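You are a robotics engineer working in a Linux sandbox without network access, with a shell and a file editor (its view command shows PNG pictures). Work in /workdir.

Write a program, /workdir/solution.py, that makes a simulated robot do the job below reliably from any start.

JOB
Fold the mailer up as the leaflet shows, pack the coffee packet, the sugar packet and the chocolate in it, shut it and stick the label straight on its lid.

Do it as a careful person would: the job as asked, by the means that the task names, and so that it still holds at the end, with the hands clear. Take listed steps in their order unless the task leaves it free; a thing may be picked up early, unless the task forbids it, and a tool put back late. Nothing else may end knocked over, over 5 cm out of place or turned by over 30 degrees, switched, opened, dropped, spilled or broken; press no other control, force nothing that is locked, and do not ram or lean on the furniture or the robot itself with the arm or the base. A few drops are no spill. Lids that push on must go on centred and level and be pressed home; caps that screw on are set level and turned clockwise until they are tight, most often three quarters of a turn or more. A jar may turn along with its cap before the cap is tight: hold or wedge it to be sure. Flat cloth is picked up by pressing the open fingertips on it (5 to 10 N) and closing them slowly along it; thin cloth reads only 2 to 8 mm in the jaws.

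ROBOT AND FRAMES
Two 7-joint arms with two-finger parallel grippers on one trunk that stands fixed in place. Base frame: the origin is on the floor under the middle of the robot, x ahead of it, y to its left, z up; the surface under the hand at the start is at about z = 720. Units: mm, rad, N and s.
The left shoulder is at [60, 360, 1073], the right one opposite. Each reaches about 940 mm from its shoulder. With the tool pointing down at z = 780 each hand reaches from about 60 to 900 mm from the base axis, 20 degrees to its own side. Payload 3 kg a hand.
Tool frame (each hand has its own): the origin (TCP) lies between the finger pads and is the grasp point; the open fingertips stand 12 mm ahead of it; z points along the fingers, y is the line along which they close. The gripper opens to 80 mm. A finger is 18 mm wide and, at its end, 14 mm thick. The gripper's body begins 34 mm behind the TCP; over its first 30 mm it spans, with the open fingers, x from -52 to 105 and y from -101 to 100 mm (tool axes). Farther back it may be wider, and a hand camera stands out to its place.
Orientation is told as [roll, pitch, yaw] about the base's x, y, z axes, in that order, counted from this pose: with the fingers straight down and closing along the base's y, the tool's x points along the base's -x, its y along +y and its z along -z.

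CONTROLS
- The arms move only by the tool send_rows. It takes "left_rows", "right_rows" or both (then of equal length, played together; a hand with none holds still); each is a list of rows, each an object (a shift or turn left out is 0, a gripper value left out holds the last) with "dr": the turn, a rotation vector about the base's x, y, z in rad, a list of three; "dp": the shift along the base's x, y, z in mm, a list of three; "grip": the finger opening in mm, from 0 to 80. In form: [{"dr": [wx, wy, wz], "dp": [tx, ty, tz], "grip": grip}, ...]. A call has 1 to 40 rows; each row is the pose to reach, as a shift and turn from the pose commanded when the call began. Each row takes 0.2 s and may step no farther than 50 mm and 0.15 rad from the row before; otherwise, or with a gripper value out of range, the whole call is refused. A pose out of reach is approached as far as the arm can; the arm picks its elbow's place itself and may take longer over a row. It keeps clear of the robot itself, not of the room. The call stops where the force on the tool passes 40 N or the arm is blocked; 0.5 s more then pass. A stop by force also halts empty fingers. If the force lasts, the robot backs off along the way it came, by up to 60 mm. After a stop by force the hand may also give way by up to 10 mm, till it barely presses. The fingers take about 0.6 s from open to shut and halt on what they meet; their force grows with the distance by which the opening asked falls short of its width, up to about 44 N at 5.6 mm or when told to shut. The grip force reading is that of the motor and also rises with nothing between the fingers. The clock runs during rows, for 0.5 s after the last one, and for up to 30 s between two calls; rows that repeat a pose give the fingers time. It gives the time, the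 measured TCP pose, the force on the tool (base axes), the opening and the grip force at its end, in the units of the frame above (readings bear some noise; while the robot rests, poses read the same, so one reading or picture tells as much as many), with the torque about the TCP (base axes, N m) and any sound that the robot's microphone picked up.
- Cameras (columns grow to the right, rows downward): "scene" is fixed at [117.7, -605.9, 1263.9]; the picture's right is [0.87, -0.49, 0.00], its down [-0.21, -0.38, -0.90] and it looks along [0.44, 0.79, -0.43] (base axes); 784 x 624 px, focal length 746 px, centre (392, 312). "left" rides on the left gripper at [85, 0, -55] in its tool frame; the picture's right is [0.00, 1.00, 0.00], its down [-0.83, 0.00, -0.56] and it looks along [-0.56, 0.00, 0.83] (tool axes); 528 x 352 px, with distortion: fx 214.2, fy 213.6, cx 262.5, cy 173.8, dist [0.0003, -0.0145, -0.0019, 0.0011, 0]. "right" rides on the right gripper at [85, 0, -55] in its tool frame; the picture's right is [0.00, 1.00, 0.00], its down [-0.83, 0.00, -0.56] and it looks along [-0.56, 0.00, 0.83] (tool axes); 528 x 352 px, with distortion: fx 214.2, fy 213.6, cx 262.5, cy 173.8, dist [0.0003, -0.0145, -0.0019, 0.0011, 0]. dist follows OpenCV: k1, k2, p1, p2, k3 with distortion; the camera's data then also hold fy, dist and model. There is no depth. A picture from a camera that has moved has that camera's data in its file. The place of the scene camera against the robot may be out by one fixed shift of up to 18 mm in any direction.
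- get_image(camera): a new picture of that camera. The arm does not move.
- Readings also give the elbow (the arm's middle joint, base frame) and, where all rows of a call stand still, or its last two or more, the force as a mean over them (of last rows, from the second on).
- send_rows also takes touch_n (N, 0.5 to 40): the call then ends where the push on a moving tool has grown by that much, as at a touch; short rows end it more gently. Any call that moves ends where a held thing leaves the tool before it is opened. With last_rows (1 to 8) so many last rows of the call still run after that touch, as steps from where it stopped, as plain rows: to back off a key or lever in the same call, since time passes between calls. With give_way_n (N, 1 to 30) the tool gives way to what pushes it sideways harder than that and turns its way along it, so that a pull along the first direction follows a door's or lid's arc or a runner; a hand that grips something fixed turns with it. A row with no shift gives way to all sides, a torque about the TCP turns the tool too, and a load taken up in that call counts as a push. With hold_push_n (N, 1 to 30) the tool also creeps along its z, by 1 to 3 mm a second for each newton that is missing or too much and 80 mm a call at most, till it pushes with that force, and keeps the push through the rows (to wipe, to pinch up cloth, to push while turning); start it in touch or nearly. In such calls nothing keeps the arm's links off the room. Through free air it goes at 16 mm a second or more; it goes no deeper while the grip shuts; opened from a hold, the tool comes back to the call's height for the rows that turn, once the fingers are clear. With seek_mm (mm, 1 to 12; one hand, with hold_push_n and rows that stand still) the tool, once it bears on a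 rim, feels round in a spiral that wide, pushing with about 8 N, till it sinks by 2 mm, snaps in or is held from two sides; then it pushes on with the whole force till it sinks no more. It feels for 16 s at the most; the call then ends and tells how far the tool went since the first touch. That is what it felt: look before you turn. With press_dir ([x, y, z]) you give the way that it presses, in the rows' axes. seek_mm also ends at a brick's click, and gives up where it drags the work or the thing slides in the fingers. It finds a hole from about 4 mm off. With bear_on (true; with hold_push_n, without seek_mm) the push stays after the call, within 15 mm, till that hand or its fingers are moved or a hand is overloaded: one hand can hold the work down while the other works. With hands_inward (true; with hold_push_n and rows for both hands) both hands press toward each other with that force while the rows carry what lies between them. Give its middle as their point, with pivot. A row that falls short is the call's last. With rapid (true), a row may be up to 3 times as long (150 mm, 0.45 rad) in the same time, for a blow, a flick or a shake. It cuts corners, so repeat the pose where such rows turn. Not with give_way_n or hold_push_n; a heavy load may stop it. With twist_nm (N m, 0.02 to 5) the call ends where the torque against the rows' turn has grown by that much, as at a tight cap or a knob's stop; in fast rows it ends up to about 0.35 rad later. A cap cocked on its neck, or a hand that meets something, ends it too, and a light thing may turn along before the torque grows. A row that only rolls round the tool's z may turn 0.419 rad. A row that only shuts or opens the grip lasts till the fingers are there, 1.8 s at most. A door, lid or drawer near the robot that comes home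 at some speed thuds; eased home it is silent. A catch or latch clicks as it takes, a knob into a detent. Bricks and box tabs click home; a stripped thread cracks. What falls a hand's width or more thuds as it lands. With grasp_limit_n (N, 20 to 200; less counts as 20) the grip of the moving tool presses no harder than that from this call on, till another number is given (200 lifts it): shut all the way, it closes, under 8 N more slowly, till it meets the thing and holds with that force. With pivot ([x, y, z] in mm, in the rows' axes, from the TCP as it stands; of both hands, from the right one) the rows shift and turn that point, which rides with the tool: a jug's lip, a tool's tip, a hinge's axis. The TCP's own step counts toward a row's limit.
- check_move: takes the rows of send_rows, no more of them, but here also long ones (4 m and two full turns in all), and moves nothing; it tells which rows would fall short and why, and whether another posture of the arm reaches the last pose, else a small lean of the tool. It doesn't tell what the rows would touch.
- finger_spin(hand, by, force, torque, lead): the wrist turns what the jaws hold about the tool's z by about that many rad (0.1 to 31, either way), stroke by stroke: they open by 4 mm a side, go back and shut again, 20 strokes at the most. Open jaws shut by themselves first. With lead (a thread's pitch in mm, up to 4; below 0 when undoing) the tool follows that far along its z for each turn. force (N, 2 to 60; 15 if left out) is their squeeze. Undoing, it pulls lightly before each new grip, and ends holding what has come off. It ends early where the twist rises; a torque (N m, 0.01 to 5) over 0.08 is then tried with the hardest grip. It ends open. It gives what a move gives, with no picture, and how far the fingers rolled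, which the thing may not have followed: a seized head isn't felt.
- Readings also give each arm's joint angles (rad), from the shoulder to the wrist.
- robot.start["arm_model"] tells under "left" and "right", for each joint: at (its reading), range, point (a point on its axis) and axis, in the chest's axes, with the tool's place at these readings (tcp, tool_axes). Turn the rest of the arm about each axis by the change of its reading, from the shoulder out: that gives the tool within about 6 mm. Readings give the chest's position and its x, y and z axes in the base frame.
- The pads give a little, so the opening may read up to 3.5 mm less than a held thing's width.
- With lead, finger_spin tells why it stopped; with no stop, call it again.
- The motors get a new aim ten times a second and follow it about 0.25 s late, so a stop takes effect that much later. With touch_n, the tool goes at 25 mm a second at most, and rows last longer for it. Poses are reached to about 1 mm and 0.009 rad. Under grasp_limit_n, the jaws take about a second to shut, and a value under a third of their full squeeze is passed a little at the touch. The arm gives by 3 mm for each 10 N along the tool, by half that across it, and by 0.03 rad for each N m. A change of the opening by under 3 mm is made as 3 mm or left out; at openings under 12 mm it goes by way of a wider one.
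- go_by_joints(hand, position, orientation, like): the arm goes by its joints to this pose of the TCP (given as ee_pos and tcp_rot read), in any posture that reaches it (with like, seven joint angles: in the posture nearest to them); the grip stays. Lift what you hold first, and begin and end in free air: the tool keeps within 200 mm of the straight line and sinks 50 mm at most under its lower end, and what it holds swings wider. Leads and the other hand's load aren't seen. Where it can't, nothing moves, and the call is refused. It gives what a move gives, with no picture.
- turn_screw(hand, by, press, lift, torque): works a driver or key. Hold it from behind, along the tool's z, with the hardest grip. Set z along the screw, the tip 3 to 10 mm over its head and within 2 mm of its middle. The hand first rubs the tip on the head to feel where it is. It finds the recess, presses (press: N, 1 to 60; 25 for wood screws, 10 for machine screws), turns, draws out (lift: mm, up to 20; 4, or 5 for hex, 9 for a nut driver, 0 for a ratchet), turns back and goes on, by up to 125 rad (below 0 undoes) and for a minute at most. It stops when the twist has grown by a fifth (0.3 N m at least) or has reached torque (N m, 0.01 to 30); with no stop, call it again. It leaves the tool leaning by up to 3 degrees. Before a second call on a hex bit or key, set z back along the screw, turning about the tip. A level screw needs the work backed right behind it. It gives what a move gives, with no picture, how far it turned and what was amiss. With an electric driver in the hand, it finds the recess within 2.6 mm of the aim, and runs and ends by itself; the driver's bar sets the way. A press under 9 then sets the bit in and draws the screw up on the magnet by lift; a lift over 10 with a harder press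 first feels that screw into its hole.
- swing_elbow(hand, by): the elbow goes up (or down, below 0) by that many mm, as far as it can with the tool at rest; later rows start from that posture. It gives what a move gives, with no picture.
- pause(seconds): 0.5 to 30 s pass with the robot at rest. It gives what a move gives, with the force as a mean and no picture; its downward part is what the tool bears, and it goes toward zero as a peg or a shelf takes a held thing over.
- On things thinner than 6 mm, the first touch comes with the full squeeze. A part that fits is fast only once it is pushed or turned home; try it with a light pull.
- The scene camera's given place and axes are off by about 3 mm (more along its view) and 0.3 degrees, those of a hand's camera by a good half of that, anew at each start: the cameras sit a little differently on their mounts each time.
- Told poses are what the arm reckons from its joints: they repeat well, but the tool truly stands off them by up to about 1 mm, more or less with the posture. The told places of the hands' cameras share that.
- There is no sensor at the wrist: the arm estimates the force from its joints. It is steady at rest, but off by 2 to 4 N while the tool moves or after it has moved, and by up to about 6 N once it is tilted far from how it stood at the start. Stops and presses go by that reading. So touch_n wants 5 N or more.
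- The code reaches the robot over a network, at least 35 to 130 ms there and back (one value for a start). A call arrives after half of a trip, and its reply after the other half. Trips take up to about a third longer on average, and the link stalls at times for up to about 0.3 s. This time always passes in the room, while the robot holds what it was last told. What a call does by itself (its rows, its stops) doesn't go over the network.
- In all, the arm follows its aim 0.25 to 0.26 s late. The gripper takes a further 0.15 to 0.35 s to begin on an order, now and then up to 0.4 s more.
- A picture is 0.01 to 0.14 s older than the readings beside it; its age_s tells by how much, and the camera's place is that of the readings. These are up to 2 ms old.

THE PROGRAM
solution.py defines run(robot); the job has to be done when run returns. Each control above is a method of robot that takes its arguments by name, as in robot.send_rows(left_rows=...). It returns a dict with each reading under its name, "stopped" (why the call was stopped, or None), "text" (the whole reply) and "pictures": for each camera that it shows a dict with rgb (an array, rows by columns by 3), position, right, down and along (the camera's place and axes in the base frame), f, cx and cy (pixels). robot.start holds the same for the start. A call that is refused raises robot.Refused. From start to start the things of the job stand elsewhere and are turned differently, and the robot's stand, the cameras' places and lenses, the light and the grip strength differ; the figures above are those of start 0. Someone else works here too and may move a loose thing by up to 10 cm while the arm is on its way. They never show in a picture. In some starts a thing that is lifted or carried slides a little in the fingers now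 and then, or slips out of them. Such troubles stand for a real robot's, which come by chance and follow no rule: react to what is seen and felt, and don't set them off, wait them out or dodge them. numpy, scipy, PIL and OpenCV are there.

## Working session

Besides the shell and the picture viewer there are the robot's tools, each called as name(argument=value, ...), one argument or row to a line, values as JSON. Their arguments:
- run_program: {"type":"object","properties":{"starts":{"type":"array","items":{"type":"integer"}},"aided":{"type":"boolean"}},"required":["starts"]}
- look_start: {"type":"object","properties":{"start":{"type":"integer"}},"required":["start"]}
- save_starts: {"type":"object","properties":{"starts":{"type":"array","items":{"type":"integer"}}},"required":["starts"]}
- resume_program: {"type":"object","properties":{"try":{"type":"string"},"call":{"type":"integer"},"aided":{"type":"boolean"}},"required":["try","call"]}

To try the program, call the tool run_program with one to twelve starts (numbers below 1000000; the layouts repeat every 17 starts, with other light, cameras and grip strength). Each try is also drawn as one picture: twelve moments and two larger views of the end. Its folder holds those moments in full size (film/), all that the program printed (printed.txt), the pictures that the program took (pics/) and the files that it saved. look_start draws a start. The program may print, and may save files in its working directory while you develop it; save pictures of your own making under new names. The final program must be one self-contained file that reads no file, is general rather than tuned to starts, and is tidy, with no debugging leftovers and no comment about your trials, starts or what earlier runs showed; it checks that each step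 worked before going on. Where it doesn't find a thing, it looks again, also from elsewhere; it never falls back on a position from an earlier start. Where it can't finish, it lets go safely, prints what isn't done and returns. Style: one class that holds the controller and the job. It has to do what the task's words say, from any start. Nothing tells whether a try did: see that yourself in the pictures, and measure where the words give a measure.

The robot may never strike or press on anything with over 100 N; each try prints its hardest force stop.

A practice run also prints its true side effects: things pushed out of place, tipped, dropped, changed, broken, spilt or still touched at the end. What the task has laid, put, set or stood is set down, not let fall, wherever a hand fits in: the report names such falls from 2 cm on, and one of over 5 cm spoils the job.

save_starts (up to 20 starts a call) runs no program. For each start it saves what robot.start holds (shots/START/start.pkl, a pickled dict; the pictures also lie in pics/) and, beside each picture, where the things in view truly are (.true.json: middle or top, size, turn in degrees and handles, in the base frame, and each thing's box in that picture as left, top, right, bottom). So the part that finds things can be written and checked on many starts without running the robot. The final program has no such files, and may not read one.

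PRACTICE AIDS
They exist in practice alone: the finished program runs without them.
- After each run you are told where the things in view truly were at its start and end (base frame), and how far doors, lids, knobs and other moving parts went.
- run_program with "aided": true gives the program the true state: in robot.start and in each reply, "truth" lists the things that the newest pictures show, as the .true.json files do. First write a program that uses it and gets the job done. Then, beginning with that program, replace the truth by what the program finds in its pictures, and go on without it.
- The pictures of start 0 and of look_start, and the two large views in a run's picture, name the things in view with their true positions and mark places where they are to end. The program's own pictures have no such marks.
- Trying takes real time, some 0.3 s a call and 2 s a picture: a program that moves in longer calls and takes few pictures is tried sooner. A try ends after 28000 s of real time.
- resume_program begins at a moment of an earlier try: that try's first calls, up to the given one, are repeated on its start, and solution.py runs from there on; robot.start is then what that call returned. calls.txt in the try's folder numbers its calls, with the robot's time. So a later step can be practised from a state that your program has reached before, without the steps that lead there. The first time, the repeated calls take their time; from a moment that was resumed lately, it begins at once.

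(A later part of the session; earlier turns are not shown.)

```bash
cd /workdir/fin; sed -n 420,800p d_job.py
```

```text
        self.move('left', *sweep(lifting, 100, 38, 5))
        work = footprint({'back': 47}, left=sweep(under_wing, 38, 137), right=[upright(238, 10, 14)])
        x = max(self.edge + 130, 435)
        self.slide(self.best_place(work, [(x + dx, y, -90) for dx in range(-30, 11, 10) for y in range(-130, 131, 10)],
                                   (x, self.place[1], -90)), HANDS)
        self.release('right')
        self.look({'back': (40, 40), 'lid': (3, 8), 'left wing': (8, 12)}, ['right'])
        if self.shape['back'] < 33:
            raise RuntimeError('the lid fell back')

    def raise_back_wall(self):
        """Lift lid and back wall past upright, then crease the wall with the other hand."""
        if self.shape['back'] < 38:
            self.start_back_crease()
        else:
            start = under_wing(self.shape['back'] - 10)
            self.approach('left', shifted(start, 120, 15, 60), shifted(start, 70, 10, 20), start)
        bent = {'back': (132, 15), 'lid': (5, 10), 'left wing': (8, 10), 'left back ear': (-5, 10), 'right back ear': (-3, 10)}
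        self.press('right', 238, 10, leaning(), force=18)
        self.move('left', *sweep(under_wing, self.shape['back'] - 5, 137, 5))
        self.release('right')
        before = self.place
        self.look(bent, ['right'])
        if np.any(np.abs(self.place - before) > (25, 25, 8)):
            raise RuntimeError('the blank slid under the hand')
        start = behind_back_wall(125)
        self.move('right', shifted(start, 130, 30, 90), shifted(start, 0, 15, 60), start)
        self.move('right', behind_back_wall(152), step=2)
        self.loaded.add('right')
        self.wait(15)
        self.move('right', start, step=4)
        self.loaded.discard('right')
        self.withdraw('right', shifted(start, 0, 15, 60), shifted(start, 190, 0, 90))
        self.look(bent, ['right'])
        self.press('right', 238, 10, leaning(), force=18)
        self.withdraw('left', *sweep(under_wing, 137, 72, 5), shifted(under_wing(72), 120, 15, 60))
        self.release('right')
        self.shape['back'] = 88

    def back_wall_stands(self):
        self.look({**self.near(50, 'back'), **self.near(10, 'lid', 'left wing', 'left back ear', 'right back ear')})
        return self.shape['back'] > 70

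    def tip_blank(self):
        """Push the lid over until the blank lies on it and the front wall stands in the air."""
        start = self.shape['back'] - self.shape['base'] + 0.7 * self.shape['lid'] + 15
        self.move('left', shifted(before_lid(start), 20, 0, 55), before_lid(start))
        self.withdraw('left', *sweep(before_lid, start, 18, 4), upright(150, 250, 300, 0, 0))

    def blank_is_tipped(self):
        tipped = self.shape['back'] - 16
        self.shape.update({'left back ear': -2, 'right back ear': -5})
        self.look({'base': (tipped, 25), 'back': (tipped, 25), 'lift': (1, 3), 'lid': (0, 8)})
        return self.shape['base'] > 45

    def raise_front_wall(self):
        hand = 'right' if self.place[1] > 0 else 'left'
        self.hold(hand, self.ear_room(OTHER[hand]))

    def front_wall_stands(self):
        if self.holder:
            self.look({'back': (72, 25), **self.near(8, 'lid', 'left wing', 'left back ear', 'right back ear')})
        else:
            self.look({**self.near(90, 'base'), **self.near(25, 'back'), 'front': (30, 50), 'lift': (1, 3)})
        return self.holder is not None

    # ------------------------------------------------------------ ears

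    def prepare(self, hand, work):
        """Let the other hand hold the mailer where this one has room, and look at it."""
        self.hold(OTHER[hand], work)
        self.look({**self.near(12, 'back'), **self.near(6, 'lid', f'{hand} wing', f'{hand} back ear', f'{hand} front ear')})

    def turn_wing_back(self, hand):
        """Bend a wing out of the way of the work in front of it."""
        self.prepare(hand, self.ear_room(hand))
        back, wing = self.shape['back'], min(0, self.shape[f'{hand} wing'])
        pose = on_wing(back, wing, 80)
        self.approach(hand, shifted(backed(pose, 60), 40, 0, 20), backed(pose, 60), pose)
        self.grip(hand, 5)
        self.move(hand, *sweep(lambda b: on_wing(b, wing), back, 86, 4), *sweep(lambda w: on_wing(86, w), wing, -100))
        self.wait(8)
        self.move(hand, *sweep(lambda w: on_wing(86, w), -100, -56))
        self.grip(hand, 40)
        clear = backed(on_wing(86, -56, 40), 60)
        self.withdraw(hand, clear, shifted(clear, 80, -60, 30))

    def wing_is_back(self, hand):
        self.look({'back': (80, 20), 'lid': (0, 8), f'{hand} wing': (-40, 50), **self.near(8, f'{hand} back ear')})
        return self.shape[f'{hand} wing'] < -35

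    def fold_ears(self, hand):
        """Push the back ear and the front ear well past square, so that they spring back to about square."""
        for name, behind in ((f'{hand} back ear', lambda ear: behind_back_ear(ear, self.shape['back'])),
                             (f'{hand} front ear', behind_front_ear)):
            if self.shape[name] < EAR_ANGLE:
                first = self.shape[name] - 16
                near = backed(behind(first), 65)
                self.approach(hand, shifted(near, 0, 60, 90), near, behind(first))
                self.move(hand, *sweep(behind, first, 145))
                self.wait(10)
                self.move(hand, *sweep(behind, 145, 68), shifted(behind(68), 40, -10, 90))
        self.withdraw(hand)

    def ears_are_folded(self, hand):
        ears = {f'{hand} back ear': (60, 70), f'{hand} front ear': (60, 70)}
        self.look({'back': (76, 18), 'lid': (0, 6), **ears})
        return min(self.shape[name] for name in ears) > EAR_ANGLE

    # ------------------------------------------------------------ side walls

    def raise_flap(self, hand):
        """Tilt the mailer back so that the flat side flap comes down on the fingers, and crease the flap."""
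        holder = OTHER[hand]
        self.prepare(hand, self.flap_room(hand))
        lift = max(-2, self.pose(holder)[0][2] - TABLE - on_front_wall()[0][2])
        self.move(holder, *sweep(lambda tilt: on_front_wall(tilt, lift=lift), 0, 30, 4.5))
        pose = beside_flap(lift)
        self.approach(hand, shifted(pose, 50, 0, 120), shifted(pose, 30, 0, 60), shifted(pose, 24, 0, 3))
        self.move(hand, pose, step=15)
        self.move(holder, *sweep(lambda tilt: on_front_wall(tilt, lift=lift + 1), 30, 0, 4.5))
        self.bear(holder, 15)
        self.move(hand, *sweep(under_flap, 24, 98, 6))
        self.wait(3)
        self.withdraw(hand, *sweep(under_flap, 98, 35, 6), shifted(under_flap(35), 60, 0, 25), shifted(under_flap(35), 70, 0, 150))

    def flap_is_up(self, hand):
        self.look({f'{hand} outer wall': (36, 40), f'{hand} wall top': (4, 8), f'{hand} inner wall': (2, 6),
                   **self.near(15, 'back'), **self.near(6, 'lid', f'{hand} back ear', f'{hand} front ear')})
        return self.shape[f'{hand} outer wall'] > 28

    def stand_back_wall_up(self, hand):
        first = self.shape['back'] - 12
        self.withdraw(hand, shifted(behind_tuck(first), 200, 0, 50), behind_tuck(first), *sweep(behind_tuck, first, 88, 4),
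                      *[behind_tuck(88)] * 2, *sweep(behind_tuck, 88, 72, 6), shifted(behind_tuck(72), 0, 0, 50),
                      shifted(behind_tuck(72), 220, -80, 50))

    def back_wall_is_square(self, hand):
        self.look({'back': (82, 14), 'lid': (0, 6), **self.near(8, f'{hand} outer wall', f'{hand} back ear')})
        return self.shape['back'] > 83

    def roll_side_wall(self, hand):
        """Roll the flap over the ears, pinch it flat and press it down until its tabs click."""
        first = self.shape[f'{hand} outer wall'] - 11
        self.approach(hand, shifted(under_flap(first), 70, 0, 150), shifted(under_flap(first), 60, 0, 20), under_flap(first))
        self.move(hand, *sweep(under_flap, first, 88, 6))
        self.move(hand, from_side(118, 115, 50, 0, 0), *sweep(over_side_wall, 0, 60, 5),
                  *sweep(lambda pitch: astride_side_wall(110.5, 62, pitch, 54), 52, 90, 5.5),
                  *sweep(lambda z: astride_side_wall(110.5, z, 90, np.interp(z, (36, 62), (42, 54))), 62, 36, 4))
        self.loaded.add(hand)
        for _ in range(3):
            self.move(hand, *[astride_side_wall(110, 36, pitch, 28) for pitch in (92, 94, 96)], grasp_limit_n=200)
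            self.move(hand, *[astride_side_wall(109.5, 36, 96, 18, 0)] * 5)
            for pitch in (90, 84, 80):
                self.move(hand, *[astride_side_wall(109.5, 36, pitch, max(10, self.width(hand) - 2), 0)] * 2)
                if self.width(hand) < 12:
                    break
            if self.width(hand) < 12:
                break
            self.grip(hand, 28)
        for z in (36, 33, 30, 28, 26, 24):
            self.move(hand, *[opened(astride_side_wall(109.3, z, 90, 10), None)] * 2, grasp_limit_n=20)
            if 'click' in self.state['text'] or self.support(hand) > 27:
                break
        eased = opened(astride_side_wall(109.3, 35, 90, 10), None)
        self.move(hand, eased, eased)
        self.release(hand, shifted(eased, 100, 0, 110))

    def side_wall_is_locked(self, hand):
        self.shape.update({f'{hand} wall top': 80, f'{hand} inner wall': 99, f'{hand} back ear': 90, f'{hand} front ear': 90})
        self.look({'back': (88, 6), 'lid': (0, 6), f'{hand} outer wall': (80, 30)})
        return self.shape[f'{hand} outer wall'] > 84

    def fold_side_walls(self):
        for hand in ('right', 'left'):
            self.attempt(self.raise_flap, self.flap_is_up, hand)
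            if self.shape['back'] < 85:
                self.attempt(self.stand_back_wall_up, self.back_wall_is_square, hand)
            self.attempt(self.roll_side_wall, self.side_wall_is_locked, hand)
            self.shape[f'{hand} outer wall'] = 90

    def leave_open_box(self):
        """Put the box in front of both arms and let go of it."""
        work = footprint(self.shape)
        self.hold(self.holder, work, self.best_place(work, [(470, y, -90) for y in range(-100, 101, 10)], (470, 0, -90)))
        self.release(self.holder, shifted(on_front_wall(opening=50), 150, 0, 130))
        self.look(self.near(6, 'back', 'lid', 'left wing', 'right wing'))

    # ------------------------------------------------------------ packing

    def pack(self, name):
        (_, width, height), (x, lean) = SIZES[name], PACKETS[name]
        reach = TIP + height - 8.5  # from the TCP down to the packet's underside

        def gripping(middle, yaw, up=70, opening=80):
            along = turn(wrapped(yaw - 163, 180) * Z + 163 * Z) @ X
            return middle + 8 * along + (reach - height + up) * Z, pointing(-Z, along), opening
        found = self.home_in('left', name, gripping)
        self.travel('left', *[gripping(*found, 22, width + 12)] * 3)
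        self.travel('left', gripping(*found, 0, width + 12), step=5, touch_n=8)
        self.seize('left', name, width - 6, width + 4, force=20)
        self.carrier = 'left'
        self.travel('left', gripping(*found, 110, None))
        z = 8 + reach * cos(lean) + width / 2 * sin(abs(lean)) if lean else 43.5
        pose = np.array([x + reach * sin(lean), -4, z]), leaning(lean, 0, -90), None
        self.move('left', (np.array([310, -20, 140]), pose[1], None))
        self.look(self.near(6, 'back', 'lid'), ['right'])
        self.move('left', shifted(pose, 0, -8, 125 - z), shifted(pose, 0, 0, 50))
        self.move('left', pose, step=5, touch_n=8)
        self.grip('left', width + 5)
        self.carrier = None
        self.move('left', opened(shifted(pose, 0, -8, 125 - z), width + 5))

    def is_packed(self, name):
        self.move('left', upright(0, -25, 160, -90))
        picture = self.picture('left')
        self.move('left', upright(310, -20, 170, -90))
        inside = placed(box_points([(-96, 96), (-65, 65), (22, 22)], 3), on_table(self.place))
        share = sample(likeness(picture, name), project(picture, inside)[None]).mean()
        return share * 192 * 130 > 0.3 * SIZES[name][0] * SIZES[name][1]

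    # ------------------------------------------------------------ shutting

    def fold_wing(self, hand):
        self.steady(OTHER[hand])
        first = self.shape[f'{hand} wing'] - 13
        start = behind_wing(first)
        self.approach(hand, shifted(start, 110, -60, 110), shifted(start, 20, 10, 70), start)
        self.move(hand, *sweep(behind_wing, first, 148))
        self.wait(10)
        self.withdraw(hand, *sweep(behind_wing, 148, 65), shifted(behind_wing(65), 60, -30, 70))

    def wing_is_in(self, hand):
        self.look({f'{hand} wing': (30, 90), 'back': (90, 4), 'lid': (0, 10)})
        return self.shape[f'{hand} wing'] > 78

    def fold_tuck(self):
        self.steady('left')
        lid, first = self.shape['lid'] + self.shape['back'] - 90, max(0, self.shape['tuck'])
        pose = on_tuck(first, lid, 50)
        self.approach('right', shifted(backed(pose, 60), 160, -60, 0), backed(pose, 60), pose)
        self.seize('right', 'tuck flap', 0.8, 7)
        self.move('right', *sweep(lambda tuck: on_tuck(tuck, np.interp(tuck, (first, 100), (lid, -10))), first, 114, 7))
        self.wait(8)
        self.move('right', *sweep(lambda tuck: on_tuck(tuck, np.interp(tuck, (70, 114), (0, -10))), 114, 70, 7))
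        self.grip('right', 40)
        self.move('right', backed(on_tuck(70, 0, 40), 55))
        self.let_go_of_side_wall()

    def tuck_is_bent(self):
        self.look({'tuck': (45, 55), 'back': (90, 4), 'lid': (0, 12)}, ['left'])
        return self.shape['tuck'] > 50

    def swing_lid_down(self):
        """Take the lid by the tuck's crease, bend the tuck in and lead it down behind the front wall."""
        lid, tuck = self.shape['lid'] + self.shape['back'] - 90, self.shape['tuck']
        bending = [(0, tuck - 8, 48, -25, 20), (6, 95, 42, -25, 8), (10, 112, 38, -28, 0)]
        pressing = [(0, 68, 23, 46), (4, 70, 10, 80), (10, 88, 0, 80)]
        start = astride_tuck(lid, *blend(bending, 0))
        self.move('right', backed(start, 50))
        self.move('right', start, step=15)
        self.move('right', *[astride_tuck(lid, *blend(bending, k)) for k in range(11)],
                  *sweep(lambda angle: astride_tuck(angle, 112, 38, np.interp(angle, (0, 68), (-28, -45))), lid, 68, 4),
                  *[on_lid(*blend(pressing, k)) for k in range(11)])

    def close_lid(self):
        if self.shape['lid'] < 45:
            self.swing_lid_down()
        else:
            self.move('right', shifted(on_lid(88), 0, 0, 120), shifted(on_lid(self.shape['lid']), 0, 0, 10))
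        self.move('right', on_lid(92), step=1, touch_n=10)
        self.wait(8)
        self.move('right', shifted(on_lid(90), 0, 0, 30), step=10)
        self.withdraw('right', shifted(on_lid(90), 0, 0, 120))

    def lid_is_shut(self):
        self.shape.update({'back': 90, 'tuck': 90, 'left wing': 90, 'right wing': 90})
        self.look({'lid': (80, 14)})
        return self.shape['lid'] > 86

    def shut(self):
        self.withdraw('left')
        self.look(self.near(8, 'back', 'lid', 'left wing', 'right wing'))
        for hand in HANDS:
            self.attempt(self.fold_wing, self.wing_is_in, hand)
        self.attempt(self.fold_tuck, self.tuck_is_bent)
        self.attempt(self.close_lid, self.lid_is_shut)

    # ------------------------------------------------------------ labelling

    def peel_label(self):
        """Take the label by the end that stands out from the feeder and peel it off."""
        def at_label(middle, yaw, ahead=-70, up=90, opening=80):
            axes = turn(wrapped(yaw + 90, 180) * Z - 90 * Z)
            return middle + axes @ (0, ahead, up), axes @ LABEL_AXES, opening
        found = self.home_in('right', 'label', at_label)
        self.travel('right', *[at_label(*found, -88, 9, 30)] * 3)
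        self.travel('right', at_label(*found, -48, 9, 30), step=10)
        self.grip('right', 0, grasp_limit_n=200)
        self.travel('right', *[at_label(*found, ahead, up, 0) for ahead, up in ((-46, 27), (-38, 52), (-23, 82), (-23, 122))], step=5)

    def lay_label(self):
        """Set the label's far end on the lid, lower the rest and slide the jaws off it."""
        self.peel_label()
        before = self.place
        self.look({}, ['left'])
        if np.all(np.abs(self.place - before) < (10, 10, 3)):
            self.place = before
        self.move('right', holding_label(52, up=50))
        self.move('right', holding_label(52, up=8), step=10)
        self.move('right', holding_label(52, up=-2), holding_label(40, 96), holding_label(28, 95), holding_label(16, 95),
                  holding_label(8, 94.5), step=4)
        loose = opened(shifted(holding_label(8, 94.5), *7 * LABEL_AXES[:, 1] * np.sign(LABEL_AXES[2, 1])), 14)
        self.move('right', *[loose] * 6)
        self.move('right', shifted(loose, 0, -30, 0), step=2)
        self.withdraw('right', shifted(loose, 0, -50, 80))

    def label_on_lid(self):
        """The label's X, Y and skew on the lid, if it lies there."""
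        fits = [fit_block(picture, 'label', SIZES['label'], LID) for picture in self.look({})]
        axes, origin = on_table(self.place)
        found = [(*((middle - origin) @ axes)[:2], wrapped(yaw - self.place[2], 180)) for clarity, middle, yaw in fits if clarity > 0.3]
        found = [place for place in found if abs(place[0]) < 100 and abs(place[1]) < 60]
        return tuple(np.mean(found, 0)) if found else None

    def stick_label(self):
        """Lay the label on the lid and dab it down from its far end to its near end."""
        self.attempt(self.lay_label, self.label_on_lid)
        x, y, skew = self.label_on_lid()
        for along in (45, 15, -15, -45):
            pose = upright(x, y + along, LID + 2 + TIP, -90, 36)
            self.move('right', shifted(pose, 0, 0, 40), shifted(pose, 0, 0, 8))
            self.move('right', shifted(pose, 0, 0, -4), step=2, touch_n=6)
            self.move('right', shifted(pose, 0, 0, 15))
        self.withdraw('right', shifted(pose, 0, 0, 100))
        if abs(skew) > 8 or not self.lid_is_shut():
            raise RuntimeError('the label is askew or the lid has come up')

    # ------------------------------------------------------------ the job

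    def raise_walls(self):
        self.attempt(self.tip_blank, self.blank_is_tipped)
        self.attempt(self.raise_front_wall, self.front_wall_stands)

    def turn_ears_in(self):
        for hand in (OTHER[self.holder], self.holder):
            self.attempt(self.turn_wing_back, self.wing_is_back, hand)
            self.attempt(self.fold_ears, self.ears_are_folded, hand)

    def steps(self):
        """(what it does, method, arguments) for each step in its order."""
        return [('find the things', self.survey),
                ('raise the back wall', self.attempt, self.raise_back_wall, self.back_wall_stands),
                ('raise the front wall', self.raise_walls),
                ('turn the ears in', self.turn_ears_in),
                ('fold the side walls', self.fold_side_walls),
                ('set the box down', self.leave_open_box),
                *[(f'pack the {name}', self.attempt, self.pack, self.is_packed, name) for name in PACKETS],
                ('shut the lid', self.shut),
                ('stick the label on', self.stick_label)]

    def run(self):
        steps = self.steps()
        for k, (_, method, *arguments) in enumerate(steps):
            try:
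                method(*arguments)
            except (RuntimeError, self.robot.Refused) as error:
                self.let_go()
                print(f'Stopped: {error}. Not done: {", ".join(step[0] for step in steps[k:])}.')
                return
        print('The mailer is folded, packed, shut and labelled.')

    def let_go(self):
        for hand in sorted(HANDS, key=lambda hand: hand == self.holder):
            try:
                self.back_off(hand)
            except (RuntimeError, self.robot.Refused) as error:
                print(f'The {hand} hand could not get clear: {error}.')
```

```bash
cd /workdir/fin; cat b_see.py; cat z_dev.py mk.py
```

```text
# ---------------------------------------------------------------- pictures

def project(picture, points):
    """Pixel coordinates of base-frame points."""
    axes = np.transpose([picture['right'], picture['down'], picture['along']])
    x, y, depth = np.moveaxis((points - picture['position']) @ axes, -1, 0)
    x, y = x / np.maximum(depth, 1e-3), y / np.maximum(depth, 1e-3)
    k1, k2, p1, p2, k3 = picture['dist']
    r2 = np.minimum(x * x + y * y, 3)
    radial = 1 + r2 * (k1 + r2 * (k2 + r2 * k3))
    return np.stack([picture['f'] * (x * radial + 2 * p1 * x * y + p2 * (r2 + 2 * x * x)) + picture['cx'],
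                     picture['fy'] * (y * radial + 2 * p2 * x * y + p1 * (r2 + 2 * y * y)) + picture['cy']], -1)


def remounted(picture, error):
    """The picture with its camera shifted along and turned about its own axes."""
    axes = np.transpose([picture['right'], picture['down'], picture['along']])
    right, down, along = (axes @ turn(error[3:])).T
    return {**picture, 'position': picture['position'] + axes @ error[:3], 'right': right, 'down': down, 'along': along}


def sample(image, pixels):
    """Values of an image at a 2-D array of pixel coordinates; zero outside of it."""
    return cv2.remap(image, np.clip(pixels, -9, 9999).astype(np.float32), None, cv2.INTER_LINEAR)


def slopes(image, blur):
    """Gradients, scaled so that they tell the height of a step."""
    smooth = cv2.GaussianBlur(image, (0, 0), blur) * np.hypot(blur, 1) * 2.5
    return np.stack(np.gradient(smooth, axis=(1, 0)), -1)


def prepared(picture):
    """A hand camera's picture with its colours, edges and the part that the open fingers leave clear."""
    logs = np.log(picture['rgb'].astype(np.float32) + 10)
    v, u = np.indices(logs.shape[:2])
    across, down = np.abs(u - picture['cx']) / picture['f'], (v - picture['cy']) / picture['fy']
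    clear = np.where(across > 0.3, down < 0.22, down < 0.62)
    clear[:3] = clear[:, :3] = clear[:, -3:] = False
    warmth = cv2.GaussianBlur(logs[..., 1] - logs[..., 2], (0, 0), 1)
    edges = {blur: np.dstack([slopes(logs[..., 0] - logs[..., 2], blur), slopes(logs.mean(2), blur)]).astype(np.float32)
             for blur in (1, 3)}
    return {**picture, 'logs': logs, 'clear': clear.astype(np.float32), 'edges': edges,
            'brown': np.clip((warmth - 0.08) / 0.1, 0, 1) * clear.astype(np.float32)}


def top_view(picture, image, xs, ys, height=0):
    """An image of that picture as it lies on a level over the table, a row for each x."""
    grid = np.stack(np.meshgrid(xs, ys, [TABLE + height], indexing='ij'), -1)[:, :, 0]
    return sample(image, project(picture, grid))


# ---------------------------------------------------------------- seeing the table and the things on it

def rises(profiles, length=6):
    """By how much values grow at each place along the rows."""
    return cv2.filter2D(profiles, -1, np.repeat([[-1.0, 1.0]], length, 1) / length, borderType=cv2.BORDER_REPLICATE)


def front_edge(pictures):
    """x at which the floor's colour gives way to that of the wood."""
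    xs, ys, steps = np.arange(150.0, 460), np.arange(-380.0, 381, 10), []
    for picture in pictures:
        warmth = top_view(picture, picture['logs'][..., 1] - picture['logs'][..., 2], xs, ys).T
        clear = cv2.erode(top_view(picture, picture['clear'], xs, ys).T, np.ones((1, 15)))
        steps.append(np.clip(rises(warmth), 0, 0.5) * (clear > 0.99))
    return xs[np.argmax(np.vstack(steps).sum(0))] - 0.5


def right_end(picture, beyond):
    """y of the dark gap that parts the table from the higher counter on its right."""
    xs, ys = np.arange(400.0, 700, 10), np.arange(beyond, beyond - 300, -2.0)
    light = top_view(picture, picture['logs'].mean(2), xs, ys)
    falls = -np.median(rises(light), 0)
    return ys[np.argmax(falls > 0.6 * min(1, falls.max()))]


def likeness(picture, name):
    """0 to 1 for each pixel: how much it has the colour of that thing."""
    red, green, blue = np.moveaxis(picture['logs'], -1, 0)
    redness, warmth = red - green, green - blue
    return np.clip({'coffee packet': (redness - warmth) / 0.4, 'sugar packet': (warmth - 1.3 * np.abs(redness)) / 0.4,
                    'chocolate': (0.05 - redness) / 0.25, 'label': (np.exp(blue) - 110) / 90}[name], 0, 1)


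def search_block(picture, name, size, level):
    """The place on a level where a rectangle of the thing's size and colour stands out most."""
    xs, ys = np.arange(250.0, 950, 3), np.arange(-650.0, 750, 3)
    image = top_view(picture, likeness(picture, name) * picture['clear'], xs, ys, level + size[2])
    offsets = np.stack(np.meshgrid(*[np.arange(-84, 85, 3)] * 2, indexing='ij'), -1)
    best = -np.inf, None
    for yaw in range(0, 180, 6):
        beyond = np.max(np.abs(offsets @ turn(yaw * Z)[:2, :2]) - np.divide(size[:2], 2), -1)
        inside, around = beyond < 0, (beyond > 3) & (beyond < 16)
        scores = cv2.filter2D(image, -1, inside / inside.sum() - 1.5 * around / around.sum())
        i, j = np.unravel_index(np.argmax(scores), scores.shape)
        best = max(best, (scores[i, j], (xs[i], ys[j], yaw)))
    return np.array(best[1])


def fit_block(picture, name, size, level):
    """How clearly (0 to 1) a flat block that lies on a level shows, the middle of its top, and its yaw."""
    image = likeness(picture, name)
    rim, outward = along_outline(np.array([(-1, -1), (1, -1), (1, 1), (-1, 1)]) * size[:2] / 2, 3)

    def contrast(place, blur):
        frame = on_table(place)
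        points, normals = placed(rim + level * Z, frame), outward @ frame[0].T
        points[:, 2] += size[2] * (np.sum(normals * (picture['position'] - points), 1) < 0)
        pixels = project(picture, points + np.multiply.outer(np.linspace(-blur, blur, 6), normals))
        values = sample(image, pixels)
        return np.mean((values[:3] - values[3:]).mean(0) * sample(picture['clear'], pixels).min(0))
    place = search_block(picture, name, size, level)
    for blur in (8, 3):
        simplex = place + np.vstack([np.zeros(3), np.eye(3)]) * blur / 2
        place = minimize(lambda trial: -contrast(trial, blur), place, method='Nelder-Mead',
                         options={'initial_simplex': simplex, 'xatol': 0.05}).x
    return contrast(place, 3), np.array([*place[:2], TABLE + level + size[2]]), place[2]


# ---------------------------------------------------------------- seeing the mailer

def blank_raster():
    """The flat blank at a pixel a millimetre, each panel drawn with its number."""
    raster = np.zeros((800, 800), np.uint8)
    for number, (*_, outline) in enumerate(PANELS.values(), 1):
        cv2.fillPoly(raster, [np.round(outline + 400).astype(np.int32)], number)
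    return raster


RASTER = blank_raster()
OUTLINES = {name: along_outline(outline, 7) for name, (*_, outline) in PANELS.items()}
PANEL_OF_POINT = np.concatenate([[name] * len(points) for name, (points, _) in OUTLINES.items()])


def mailer_edges(place, shape):
    """Base-frame points on the panels' outlines, with their outward directions and their panels' normals."""
    axes, origin = on_table(place)
    parts = [(placed(OUTLINES[name][0], frame), OUTLINES[name][1] @ frame[0].T, np.tile(frame[0][:, 2], (len(OUTLINES[name][0]), 1)))
             for name, frame in panel_frames(shape).items()]
    points, outward, normals = (np.vstack(part) @ axes.T for part in zip(*parts))
    return points + origin, outward, normals


def edges_in_view(picture, place, shape):
    """Pixels of the outline points, their outward directions there, and how well each can be seen."""
    points, outward, normals = mailer_edges(place, shape)
    axes, origin = on_table(place)
    eye, beside = (picture['position'] - origin) @ axes, (points + 4 * outward - origin) @ axes
    weights = np.minimum(1, np.abs(np.sum(normals * (points - picture['position']), 1)) / 60)
    for number, (turned, shift) in enumerate(panel_frames(shape).values(), 1):
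        start, ends = (eye - shift) @ turned, (beside - shift) @ turned
        reached = ends[:, 2] * np.sign(start[2]) < 1.5
        hits = start + (ends - start) * (start[2] / np.where(reached, start[2] - ends[:, 2] + 1e-9, 1))[:, None]
        u, v = np.clip(hits[:, :2] + 400.5, 0, 799).astype(int).T
        weights[reached & (RASTER[v, u] == number)] = 0
    pixels = project(picture, points)
    along = project(picture, points + np.cross(normals, outward)) - pixels
    across = along[:, ::-1] * (1, -1) / (np.linalg.norm(along, axis=1, keepdims=True) + 1e-9)
    across *= np.sign(np.sum(across * (project(picture, points + outward) - pixels), 1, keepdims=True))
    thickness = project(picture, points + 1.5 * normals) - pixels
    pixels += thickness * np.sign(np.sum(thickness * across, 1, keepdims=True))
    return pixels, across, weights * np.minimum(1, 2 * np.linalg.norm(along, axis=1)) * sample(picture['clear'], pixels[None])[0]


def edge_strength(picture, pixels, across, blur):
    """0 to 1: how much the picture looks like the rim of card, which is paler in colour than the table."""
    steps = sample(picture['edges'][blur], pixels)
    colour, light = np.sum(steps[..., :2] * across, -1), np.sum(steps[..., 2:] * across, -1)
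    strength = np.tanh(np.hypot(np.maximum(colour, 0) / 0.3, light / 0.7))
    return strength * sample(picture['brown'], pixels - (1.5 + blur) * across)


def agreement(pictures, place, shape, blur=1, slack=(-1, 0, 1)):
    """Edge strength at each outline point and the points' weights, a row for each picture."""
    strengths, weights = [], []
    for picture in pictures:
        pixels, across, weight = edges_in_view(picture, place, shape)
        strengths.append(edge_strength(picture, pixels + np.multiply.outer(slack, across), across, blur).max(0))
        weights.append(weight)
    return np.array(strengths), np.array(weights)


def search_places(pictures, place, shape, reach, swing):
    """The place within `reach` mm and `swing` degrees whose outline meets most edges."""
    shifts = box_points([(-reach, reach)] * 2, 5)
    shifts = np.c_[shifts, np.zeros(len(shifts))]
    best = -np.inf, place
    for yaw in np.arange(-swing, swing + 1, 2):
        turned, scores = place + (0, 0, yaw), 0
        points = mailer_edges(turned, shape)[0]
        for picture in pictures:
            _, across, weights = edges_in_view(picture, turned, shape)
            seen = np.flatnonzero(weights > 0.3)[::2]
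            if len(seen):
                scores += edge_strength(picture, project(picture, points[seen] + shifts[:, None]), across[seen], 3) @ weights[seen]
        if np.max(scores) > best[0]:
            best = np.max(scores), turned + shifts[np.argmax(scores)]
    return best[1]


def scan_crease(pictures, place, shape, name, expected, spread):
    """The angle of a crease, within `spread` of the expected one, that explains most edges."""
    def score(angle):
        strengths, weights = agreement(pictures, place, {**shape, name: angle}, slack=(-2, -1, 0, 1, 2))
        return np.sum((strengths - 0.3) * weights) - 2 * ((angle - expected) / spread) ** 2
    return max(np.linspace(expected - spread, expected + spread, 2 * int(spread / 2) + 1), key=score)


def refine(scene, values, expected, spreads):
    """Adjust values, within their spreads of the expected ones, to pull the outline onto the nearest edges.

    `scene` turns the values into pictures, a place and a shape."""
    offsets = np.arange(-8, 8.1, 0.5)[:, None]

    def outline(values):
        pictures, place, shape = scene(values)
        points = mailer_edges(place, shape)[0]
        return np.array([project(picture, points) for picture in pictures])
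    for reach in (4, 3, 3, 2, 2, 1.5, 1.5, 1.2, 1.2):
        pictures, place, shape = scene(values)
        motion = (np.array([outline(values + 0.01 * nudge) for nudge in np.eye(len(values))]) - outline(values)) / 0.01
        matrix, pull = np.diag(4 / spreads ** 2), 4 * (expected - values) / spreads ** 2
        for k, picture in enumerate(pictures):
            pixels, across, weights = edges_in_view(picture, place, shape)
            profile = edge_strength(picture, pixels + offsets[..., None] * across, across, 1)
            peaks = (profile >= np.roll(profile, 1, 0)) & (profile > np.roll(profile, -1, 0))
            votes = peaks * profile ** 2 * np.exp(-(offsets / reach) ** 2 / 2)
            trust = 0.3 * weights * votes.sum(0) / (votes.sum(0) + 0.1)
            effects = np.sum(motion[:, k] * across, -1)
            matrix += effects * trust @ effects.T
            pull += effects * trust @ (np.sum(votes * offsets, 0) / (votes.sum(0) + 1e-9))
        values = values + np.linalg.solve(matrix, pull)
    return values


def mounting_errors(pictures, place):
    """How each hand's camera sits off its nominal place, from several pictures of the flat blank."""
    def errors(values):
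        return dict(zip(HANDS, values[3:].reshape(2, 6)))

    def scene(values):
        return [remounted(picture, errors(values)[hand]) for hand, picture in pictures], values[:3], {}
    expected = np.r_[place, np.zeros(12)]
    return errors(refine(scene, expected, expected, np.r_[20, 20, 5, np.repeat([2, 0.25, 2, 0.25], 3)]))


def fit_mailer(pictures, place, shape, guess, reach, swing):
    """Score, share of the visible outline that is met, place and shape of the best fit to the pictures."""
    expected = np.r_[place, [value for value, _ in guess.values()]]
    spreads = np.r_[reach, reach, swing, [spread for _, spread in guess.values()]]
    shape = {**shape, **dict(zip(guess, expected[3:]))}

    def scene(values):
        return pictures, values[:3], {**shape, **dict(zip(guess, values[3:]))}
    for limits in ((reach, swing), (5, 0)):
        place = search_places(pictures, place, shape, *limits)
        for name in guess:
            shape[name] = scan_crease(pictures, place, shape, name, *guess[name])
        _, place, shape = scene(refine(scene, np.r_[place, [shape[name] for name in guess]], expected, spreads))
    strengths, weights = agreement(pictures, place, shape)
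    return np.sum((strengths - 0.3) * weights), np.sum((strengths > 0.35) * weights) / (np.sum(weights) + 20), place, shape


# ================================================================ development harness
import pickle, base64, traceback
np.set_printoptions(suppress=True, linewidth=220, precision=1)
TN = {n: 'mailer ' + {'front': 'front wall', 'back': 'back wall', 'tuck': 'tuck flap'}.get(n, n.replace('wing', 'lid wing')) for n in PANELS if n != 'base'}
MID = {'front': ((0, -69), (0, -105.2)), 'back': ((0, 69), (0, 105.6)), 'lid': ((0, 142), (0, 209.4)), 'tuck': ((0, 276.6), (0, 309.8))}
for _h, _s in SIDE.items():
    for _n, _p, _c in (('front ear', (105, -106.3), None), ('back ear', (105, 106.3), None), ('wing', (96.7, 207.8), None), ('outer wall', (108.3, 0), (145, 0)), ('wall top', (181.2, 0), (184.8, 0)), ('inner wall', (188.1, 0), (224.1, 0))):
        MID[_h + ' ' + _n] = ((_s * _p[0], _p[1]), _c and (_s * _c[0], _c[1]))
def fit_truth(T, place, shape):
    from scipy.optimize import least_squares
    seen = {k: T[n]['now'] for k, n in TN.items() if n in T}
    free = [k for k in ['base', 'lift', 'back', 'lid', 'front'] + [h + n for h in HANDS for n in (' outer wall', ' wall top')] if k not in seen]
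    if place is None: place = np.array([450., 0, -90])
    if len(seen) < 2: return None, seen, seen, 0
    x0 = np.r_[place, 0, [shape.get(k, 0) for k in free]]
    def res(x):
        F = panel_frames({**seen, **dict(zip(free, x[4:]))}); G = on_table(x[:3]); Rr = turn(x[3] * Y); r = []
        def w(p, f): return placed(placed((*p, 0), f) @ Rr.T, G)
        if 'mailer' in T: r += list(w((0, 0), F['base']) - T['mailer']['centre'] - 0.3 * Z)
        for k in seen:
            t = T[TN[k]]; r += list(w(MID[k][0], F[k]) - t['pivot'] - 0.3 * Z)
            if MID[k][1]: r += list(w(MID[k][1], F[k]) - t['centre'] - 0.3 * Z)
            r += list(60 * (G[0] @ Rr @ F[k][0] @ np.cross(PANELS[k][2], Z) - t['axis']))
        return np.r_[r, (x - x0) * 0.003]
    f = least_squares(res, x0, max_nfev=40); sd = np.sqrt(np.diag(np.linalg.inv(f.jac.T @ f.jac)))
    known = {**seen, **{k: v for k, v, e in zip(free, f.x[4:], sd[4:]) if e < 2.5}}
    return f.x[:3], known, known, f.x[3]
SKIP = ('send', 'travel', 'move', 'approach', 'grip', 'wait', 'travel_both', 'withdraw', 'release', 'press', 'bear', 'seize'); STRICT = False
def short(n): return ''.join(w[0] for w in n.split()).upper() if ' ' in n else n
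class Counting:
    def __init__(s, robot, calls, pics): s.r = robot; s.calls = calls; s.pics = pics; s.Refused = robot.Refused; s.start = robot.start
    def __getattr__(s, k):
        f = getattr(s.r, k)
        def g(**kw):
            out = f(**kw); s.calls += 1; return out
        return g
class Dev(MailerJob):
    KEEP = ('aim', 'loaded', 'place', 'shape', 'edge', 'obstacles', 'arms', 'true_shape', 'mounting', 'holder', 'carrier')
    def __init__(s, robot, saved=None):
        super().__init__(Counting(robot, saved['calls'] if saved else 0, 0)); s.true_shape = {}; s.log = []; s.marks = {}; s.first = 0; s.tag = ''; s.T = {}; s.P = {}
        s.aided = 'truth' in robot.start; s.out = open('dev.txt', 'w')
        if saved:
            s.__dict__.update(saved['state']); s.first = saved['step']
            if isinstance(s.obstacles, list): s.obstacles = dict(zip(['counter', 'feeder', 'board', 'rim of the board', *PACKETS], s.obstacles))
    def say(s, *a, loud=False):
        print(*a, file=s.out, flush=True)
        if loud: print(*a)
    def shot(s, c):
        r = s.robot.get_image(camera=c); p = r['pictures'][c]
        if c != 'scene': s.P[c] = {**{k: v for k, v in p.items() if k != 'rgb'}, 'call': s.robot.calls, 'png': cv2.imencode('.png', p['rgb'])[1].tobytes()}
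        for t in r.get('truth', ()): s.T[t['name']] = t
        return p
    def see(s, tag, *names, cams=('scene',)):
        s.T = {}; s.P = {}
        for c in cams: cv2.imwrite('see_%s_%s.png' % (tag, c), s.shot(c)['rgb'][:, :, ::-1])
        place, seen, _, roll = fit_truth(s.T, s.place, {**s.true_shape, **s.shape}); s.true_shape.update(seen)
        s.say(' see', tag, 'c%d' % s.robot.calls, place, 'roll%.0f' % roll, *['%s=%.0f' % (short(k), seen[k]) for k in names if k in seen], *[np.round(s.state[h + '_contact_force']).astype(int) for h in HANDS], loud=True)
    def picture(s, h): return remounted(prepared(s.shot(h)), s.mounting[h])
    def record(s, kind, **kw):
        s.log.append(dict(kind=kind, tag=s.tag, poses={h: s.pose(h) for h in HANDS}, mounting=s.mounting, pics=s.P, T=s.T, call=s.robot.calls, **kw))
    def match(s, guess, hands):
        s.T = {}; s.P = {}; prior = s.place.copy(), dict(s.shape); name = next(f.name for f in traceback.extract_stack()[-2::-1] if f.name != 'look'); pics = None
        try: pics = super().match(guess, hands); return pics
        finally:
            place, seen, roll = None, {}, 0
            if s.aided:
                s.shot('scene'); place, seen, _, roll = fit_truth(s.T, s.place, {**s.true_shape, **s.shape}); s.true_shape.update(seen)
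            s.record('look', name=name, holder=s.holder, hands=list(s.P), guess=guess, place=prior[0], shape=prior[1], got=(s.place.copy(), dict(s.shape)), true_place=place, true_shape=dict(s.true_shape), seen=seen, roll=roll)
            st, w = agreement(pics, s.place, s.shape) if pics else (np.zeros(1), np.zeros(1)); q = np.sum((st > 0.35) * w) / (w.sum() + 20)
            err = s.place - place if place is not None else np.zeros(3); d = {k: s.shape[k] - seen.get(k, s.shape[k]) for k in guess}
            bad = np.any(np.abs(err) > (4, 4.5, 1.5)) or any(abs(v) > 9 for v in d.values()) or q < 0.55
            s.say(' %s c%d' % (name[:14], s.robot.calls), s.place.round().astype(int), 'e%s' % err if s.aided else '', 'q%.2f' % q,
                  ' '.join('%s=%.0f' % (short(k), s.shape[k]) + ('(%.0f)' % seen[k] if abs(d[k]) > 2.5 else '') for k in guess if guess[k][1] > 10 or abs(d[k]) > 2.5), loud=bad)
    def find(s, name):
        s.T = {}; s.P = {}; m, yaw = super().find(name); s.record('thing', name=name, got=(m, yaw)); t = s.T.get(name)
        err = np.r_[m - t['centre'] - SIZES[name][2] / 2 * Z, wrapped(yaw - t['yaw'], 180)] if t else np.zeros(4)
        s.say(' find', name, m, 'e%s' % err, loud=np.abs(err).max() > 12); return m, yaw
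    def label_on_lid(s):
        r = super().label_on_lid(); s.say(' label', r and np.array(r)); return r
    def start_back_crease(s):
        try: super().start_back_crease()
        finally: s.say(' contact', getattr(s, 'contact', None))
    def survey(s):
        super().survey(); s.say(' edge', s.edge, 'end', s.obstacles['counter'][0][1] + 500, 'mount', *s.mounting.values())
    def attempt(s, step, check, *a):
        def loud_step(*a):
            try: step(*a)
            except RuntimeError as e:
                s.say('  TROUBLE c%d' % s.robot.calls, str(e)[:110], [(f.name, f.lineno) for f in traceback.extract_tb(e.__traceback__) if f.name not in SKIP][1:], loud=True)
                if STRICT: raise KeyError(str(e))
                raise
        def loud_check(*a):
            r = check(*a)
            if not r:
                s.say('  CHECK c%d' % s.robot.calls, check.__name__, a, loud=True)
                if STRICT: raise KeyError('check')
            return r
        super().attempt(loud_step, loud_check, *a)
    def send(s, paths, resume=True, **kw):
        if not resume: s.say("   RESUME c%d" % s.robot.calls, s.state["stopped"][:70], loud=True)
        for h, path in paths.items():
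            prev = s.aim[h][0]; g = s.width(h)
            for p, R, gg in path:
                g = g if gg is None else gg; P = hand_points((p, R, g), 300); z = P[:, 2] - TABLE
                if z[:40].min() < 2 or (z[40:].min() < 2 and np.linalg.norm(p - prev) > 3.3 and not kw and h not in s.loaded and p[2] < prev[2]): raise RuntimeError('GUARD %s %s %.1f' % (h, p, z.min()))
                prev = p
        for h, path in paths.items():
            if abs(lean_and_yaw(path[-1][1], h)[3] - lean_and_yaw(s.aim[h][1], h)[3]) > 200: print('   SPIN', h)
        from scipy.spatial import cKDTree
        n = max(map(len, paths.values())); gap = 99
        for k in range(n):
            q = [opened(paths[h][min(k, len(paths[h]) - 1)] if h in paths else s.aim[h], s.width(h)) for h in HANDS]
            if np.linalg.norm(q[0][0] - q[1][0]) < 420: gap = min(gap, cKDTree(hand_points(q[0], 12)).query(hand_points(q[1], 12), distance_upper_bound=30)[0].min())
        where = '%s:%d' % next((f.name, f.lineno) for f in traceback.extract_stack()[::-1] if f.name not in SKIP)
        if gap < 12: s.say('   HANDGAP %.0f' % gap, where, loud=gap < 4)
        try: super().send(paths, resume, **kw)
        finally:
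            s.log.append(dict(kind='move', where=where, call=s.robot.calls, hands=list(paths), place=None if s.place is None else s.place.copy(), **{k: v for k, v in s.state.items() if k not in ('pictures', 'truth', 'arm_model')}))
            for l in s.state['text'].split('\n'):
                if 'heard' in l: s.say('  ', l[:60], where, loud='click' not in l)
                if 'leant' in l: s.say('   LEANT c%d' % s.robot.calls, l[4:16], l[-5:], where, loud=True)
                if 'out of reach' in l: s.say('   SHORT', l[:5], l[l.find('can:') + 4:][:110], where, loud=True)
    def go(s, last=99):
        try:
            for k, (_, method, *a) in enumerate(s.steps()):
                if s.first <= k <= last:
                    s.marks[k] = dict(step=k, calls=s.robot.calls, state=pickle.loads(pickle.dumps({a: getattr(s, a) for a in s.KEEP})))
                    s.tag = k; s.say('#%d c%d' % (k, s.robot.calls)); method(*a)
            s.marks[min(last, k) + 1] = dict(step=min(last, k) + 1, calls=s.robot.calls, state={a: getattr(s, a) for a in s.KEEP}); s.say('DONE', loud=True)
        except (RuntimeError, KeyError, s.robot.Refused) as e:
            s.say('FAIL #%s' % s.tag, str(e)[:150], [(f.name, f.lineno) for f in traceback.extract_tb(e.__traceback__) if f.name not in SKIP][1:], loud=True)
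            s.T = {}; s.P = {}; [s.shot(c) for c in ('left', 'right', 'scene')]; s.record('fail')
            if not STRICT: s.let_go()
        finally:
            pickle.dump(s.log, open('log.pkl', 'wb')); pickle.dump(s.marks, open('marks.pkl', 'wb'))
#!/usr/bin/env python3
"""mk.py [last=N] [from=RUN:STEP] [x=extra.py]  builds the development solution.py"""
import sys,glob,pickle,base64,ast
o=dict(a.split('=') for a in sys.argv[1:])
src=''.join(open(f).read() for f in sorted(glob.glob('/workdir/fin/[a-y]_*.py')))
if 'final' in o:
    src+='\n\ndef run(robot):\n    MailerJob(robot).run()\n'
else:
    src+=open('/workdir/fin/z_dev.py').read(); saved='None'
    if 'from' in o:
        r,k=o['from'].split(':'); r,n=(r.split('s')+['*'])[:2]; d=glob.glob('/workdir/runs/%03d_start%s'%(int(r),n))[0]
        m=pickle.load(open(glob.glob(d+'/**/marks.pkl',recursive=True)[0],'rb'))[int(k)]
        saved='pickle.loads(base64.b64decode(%r))'%base64.b64encode(pickle.dumps(m)); print('resume',d.split('/')[-1],'call',m['calls'])
    if 'strict' in o: src+='STRICT = True\n'
    if 'x' in o: src+=open(o['x']).read()
    src+='\ndef run(robot):\n    Dev(robot, %s).go(%s)\n'%(saved,o.get('last',99))
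ast.parse(src); open('/workdir/solution.py','w').write(src)
```

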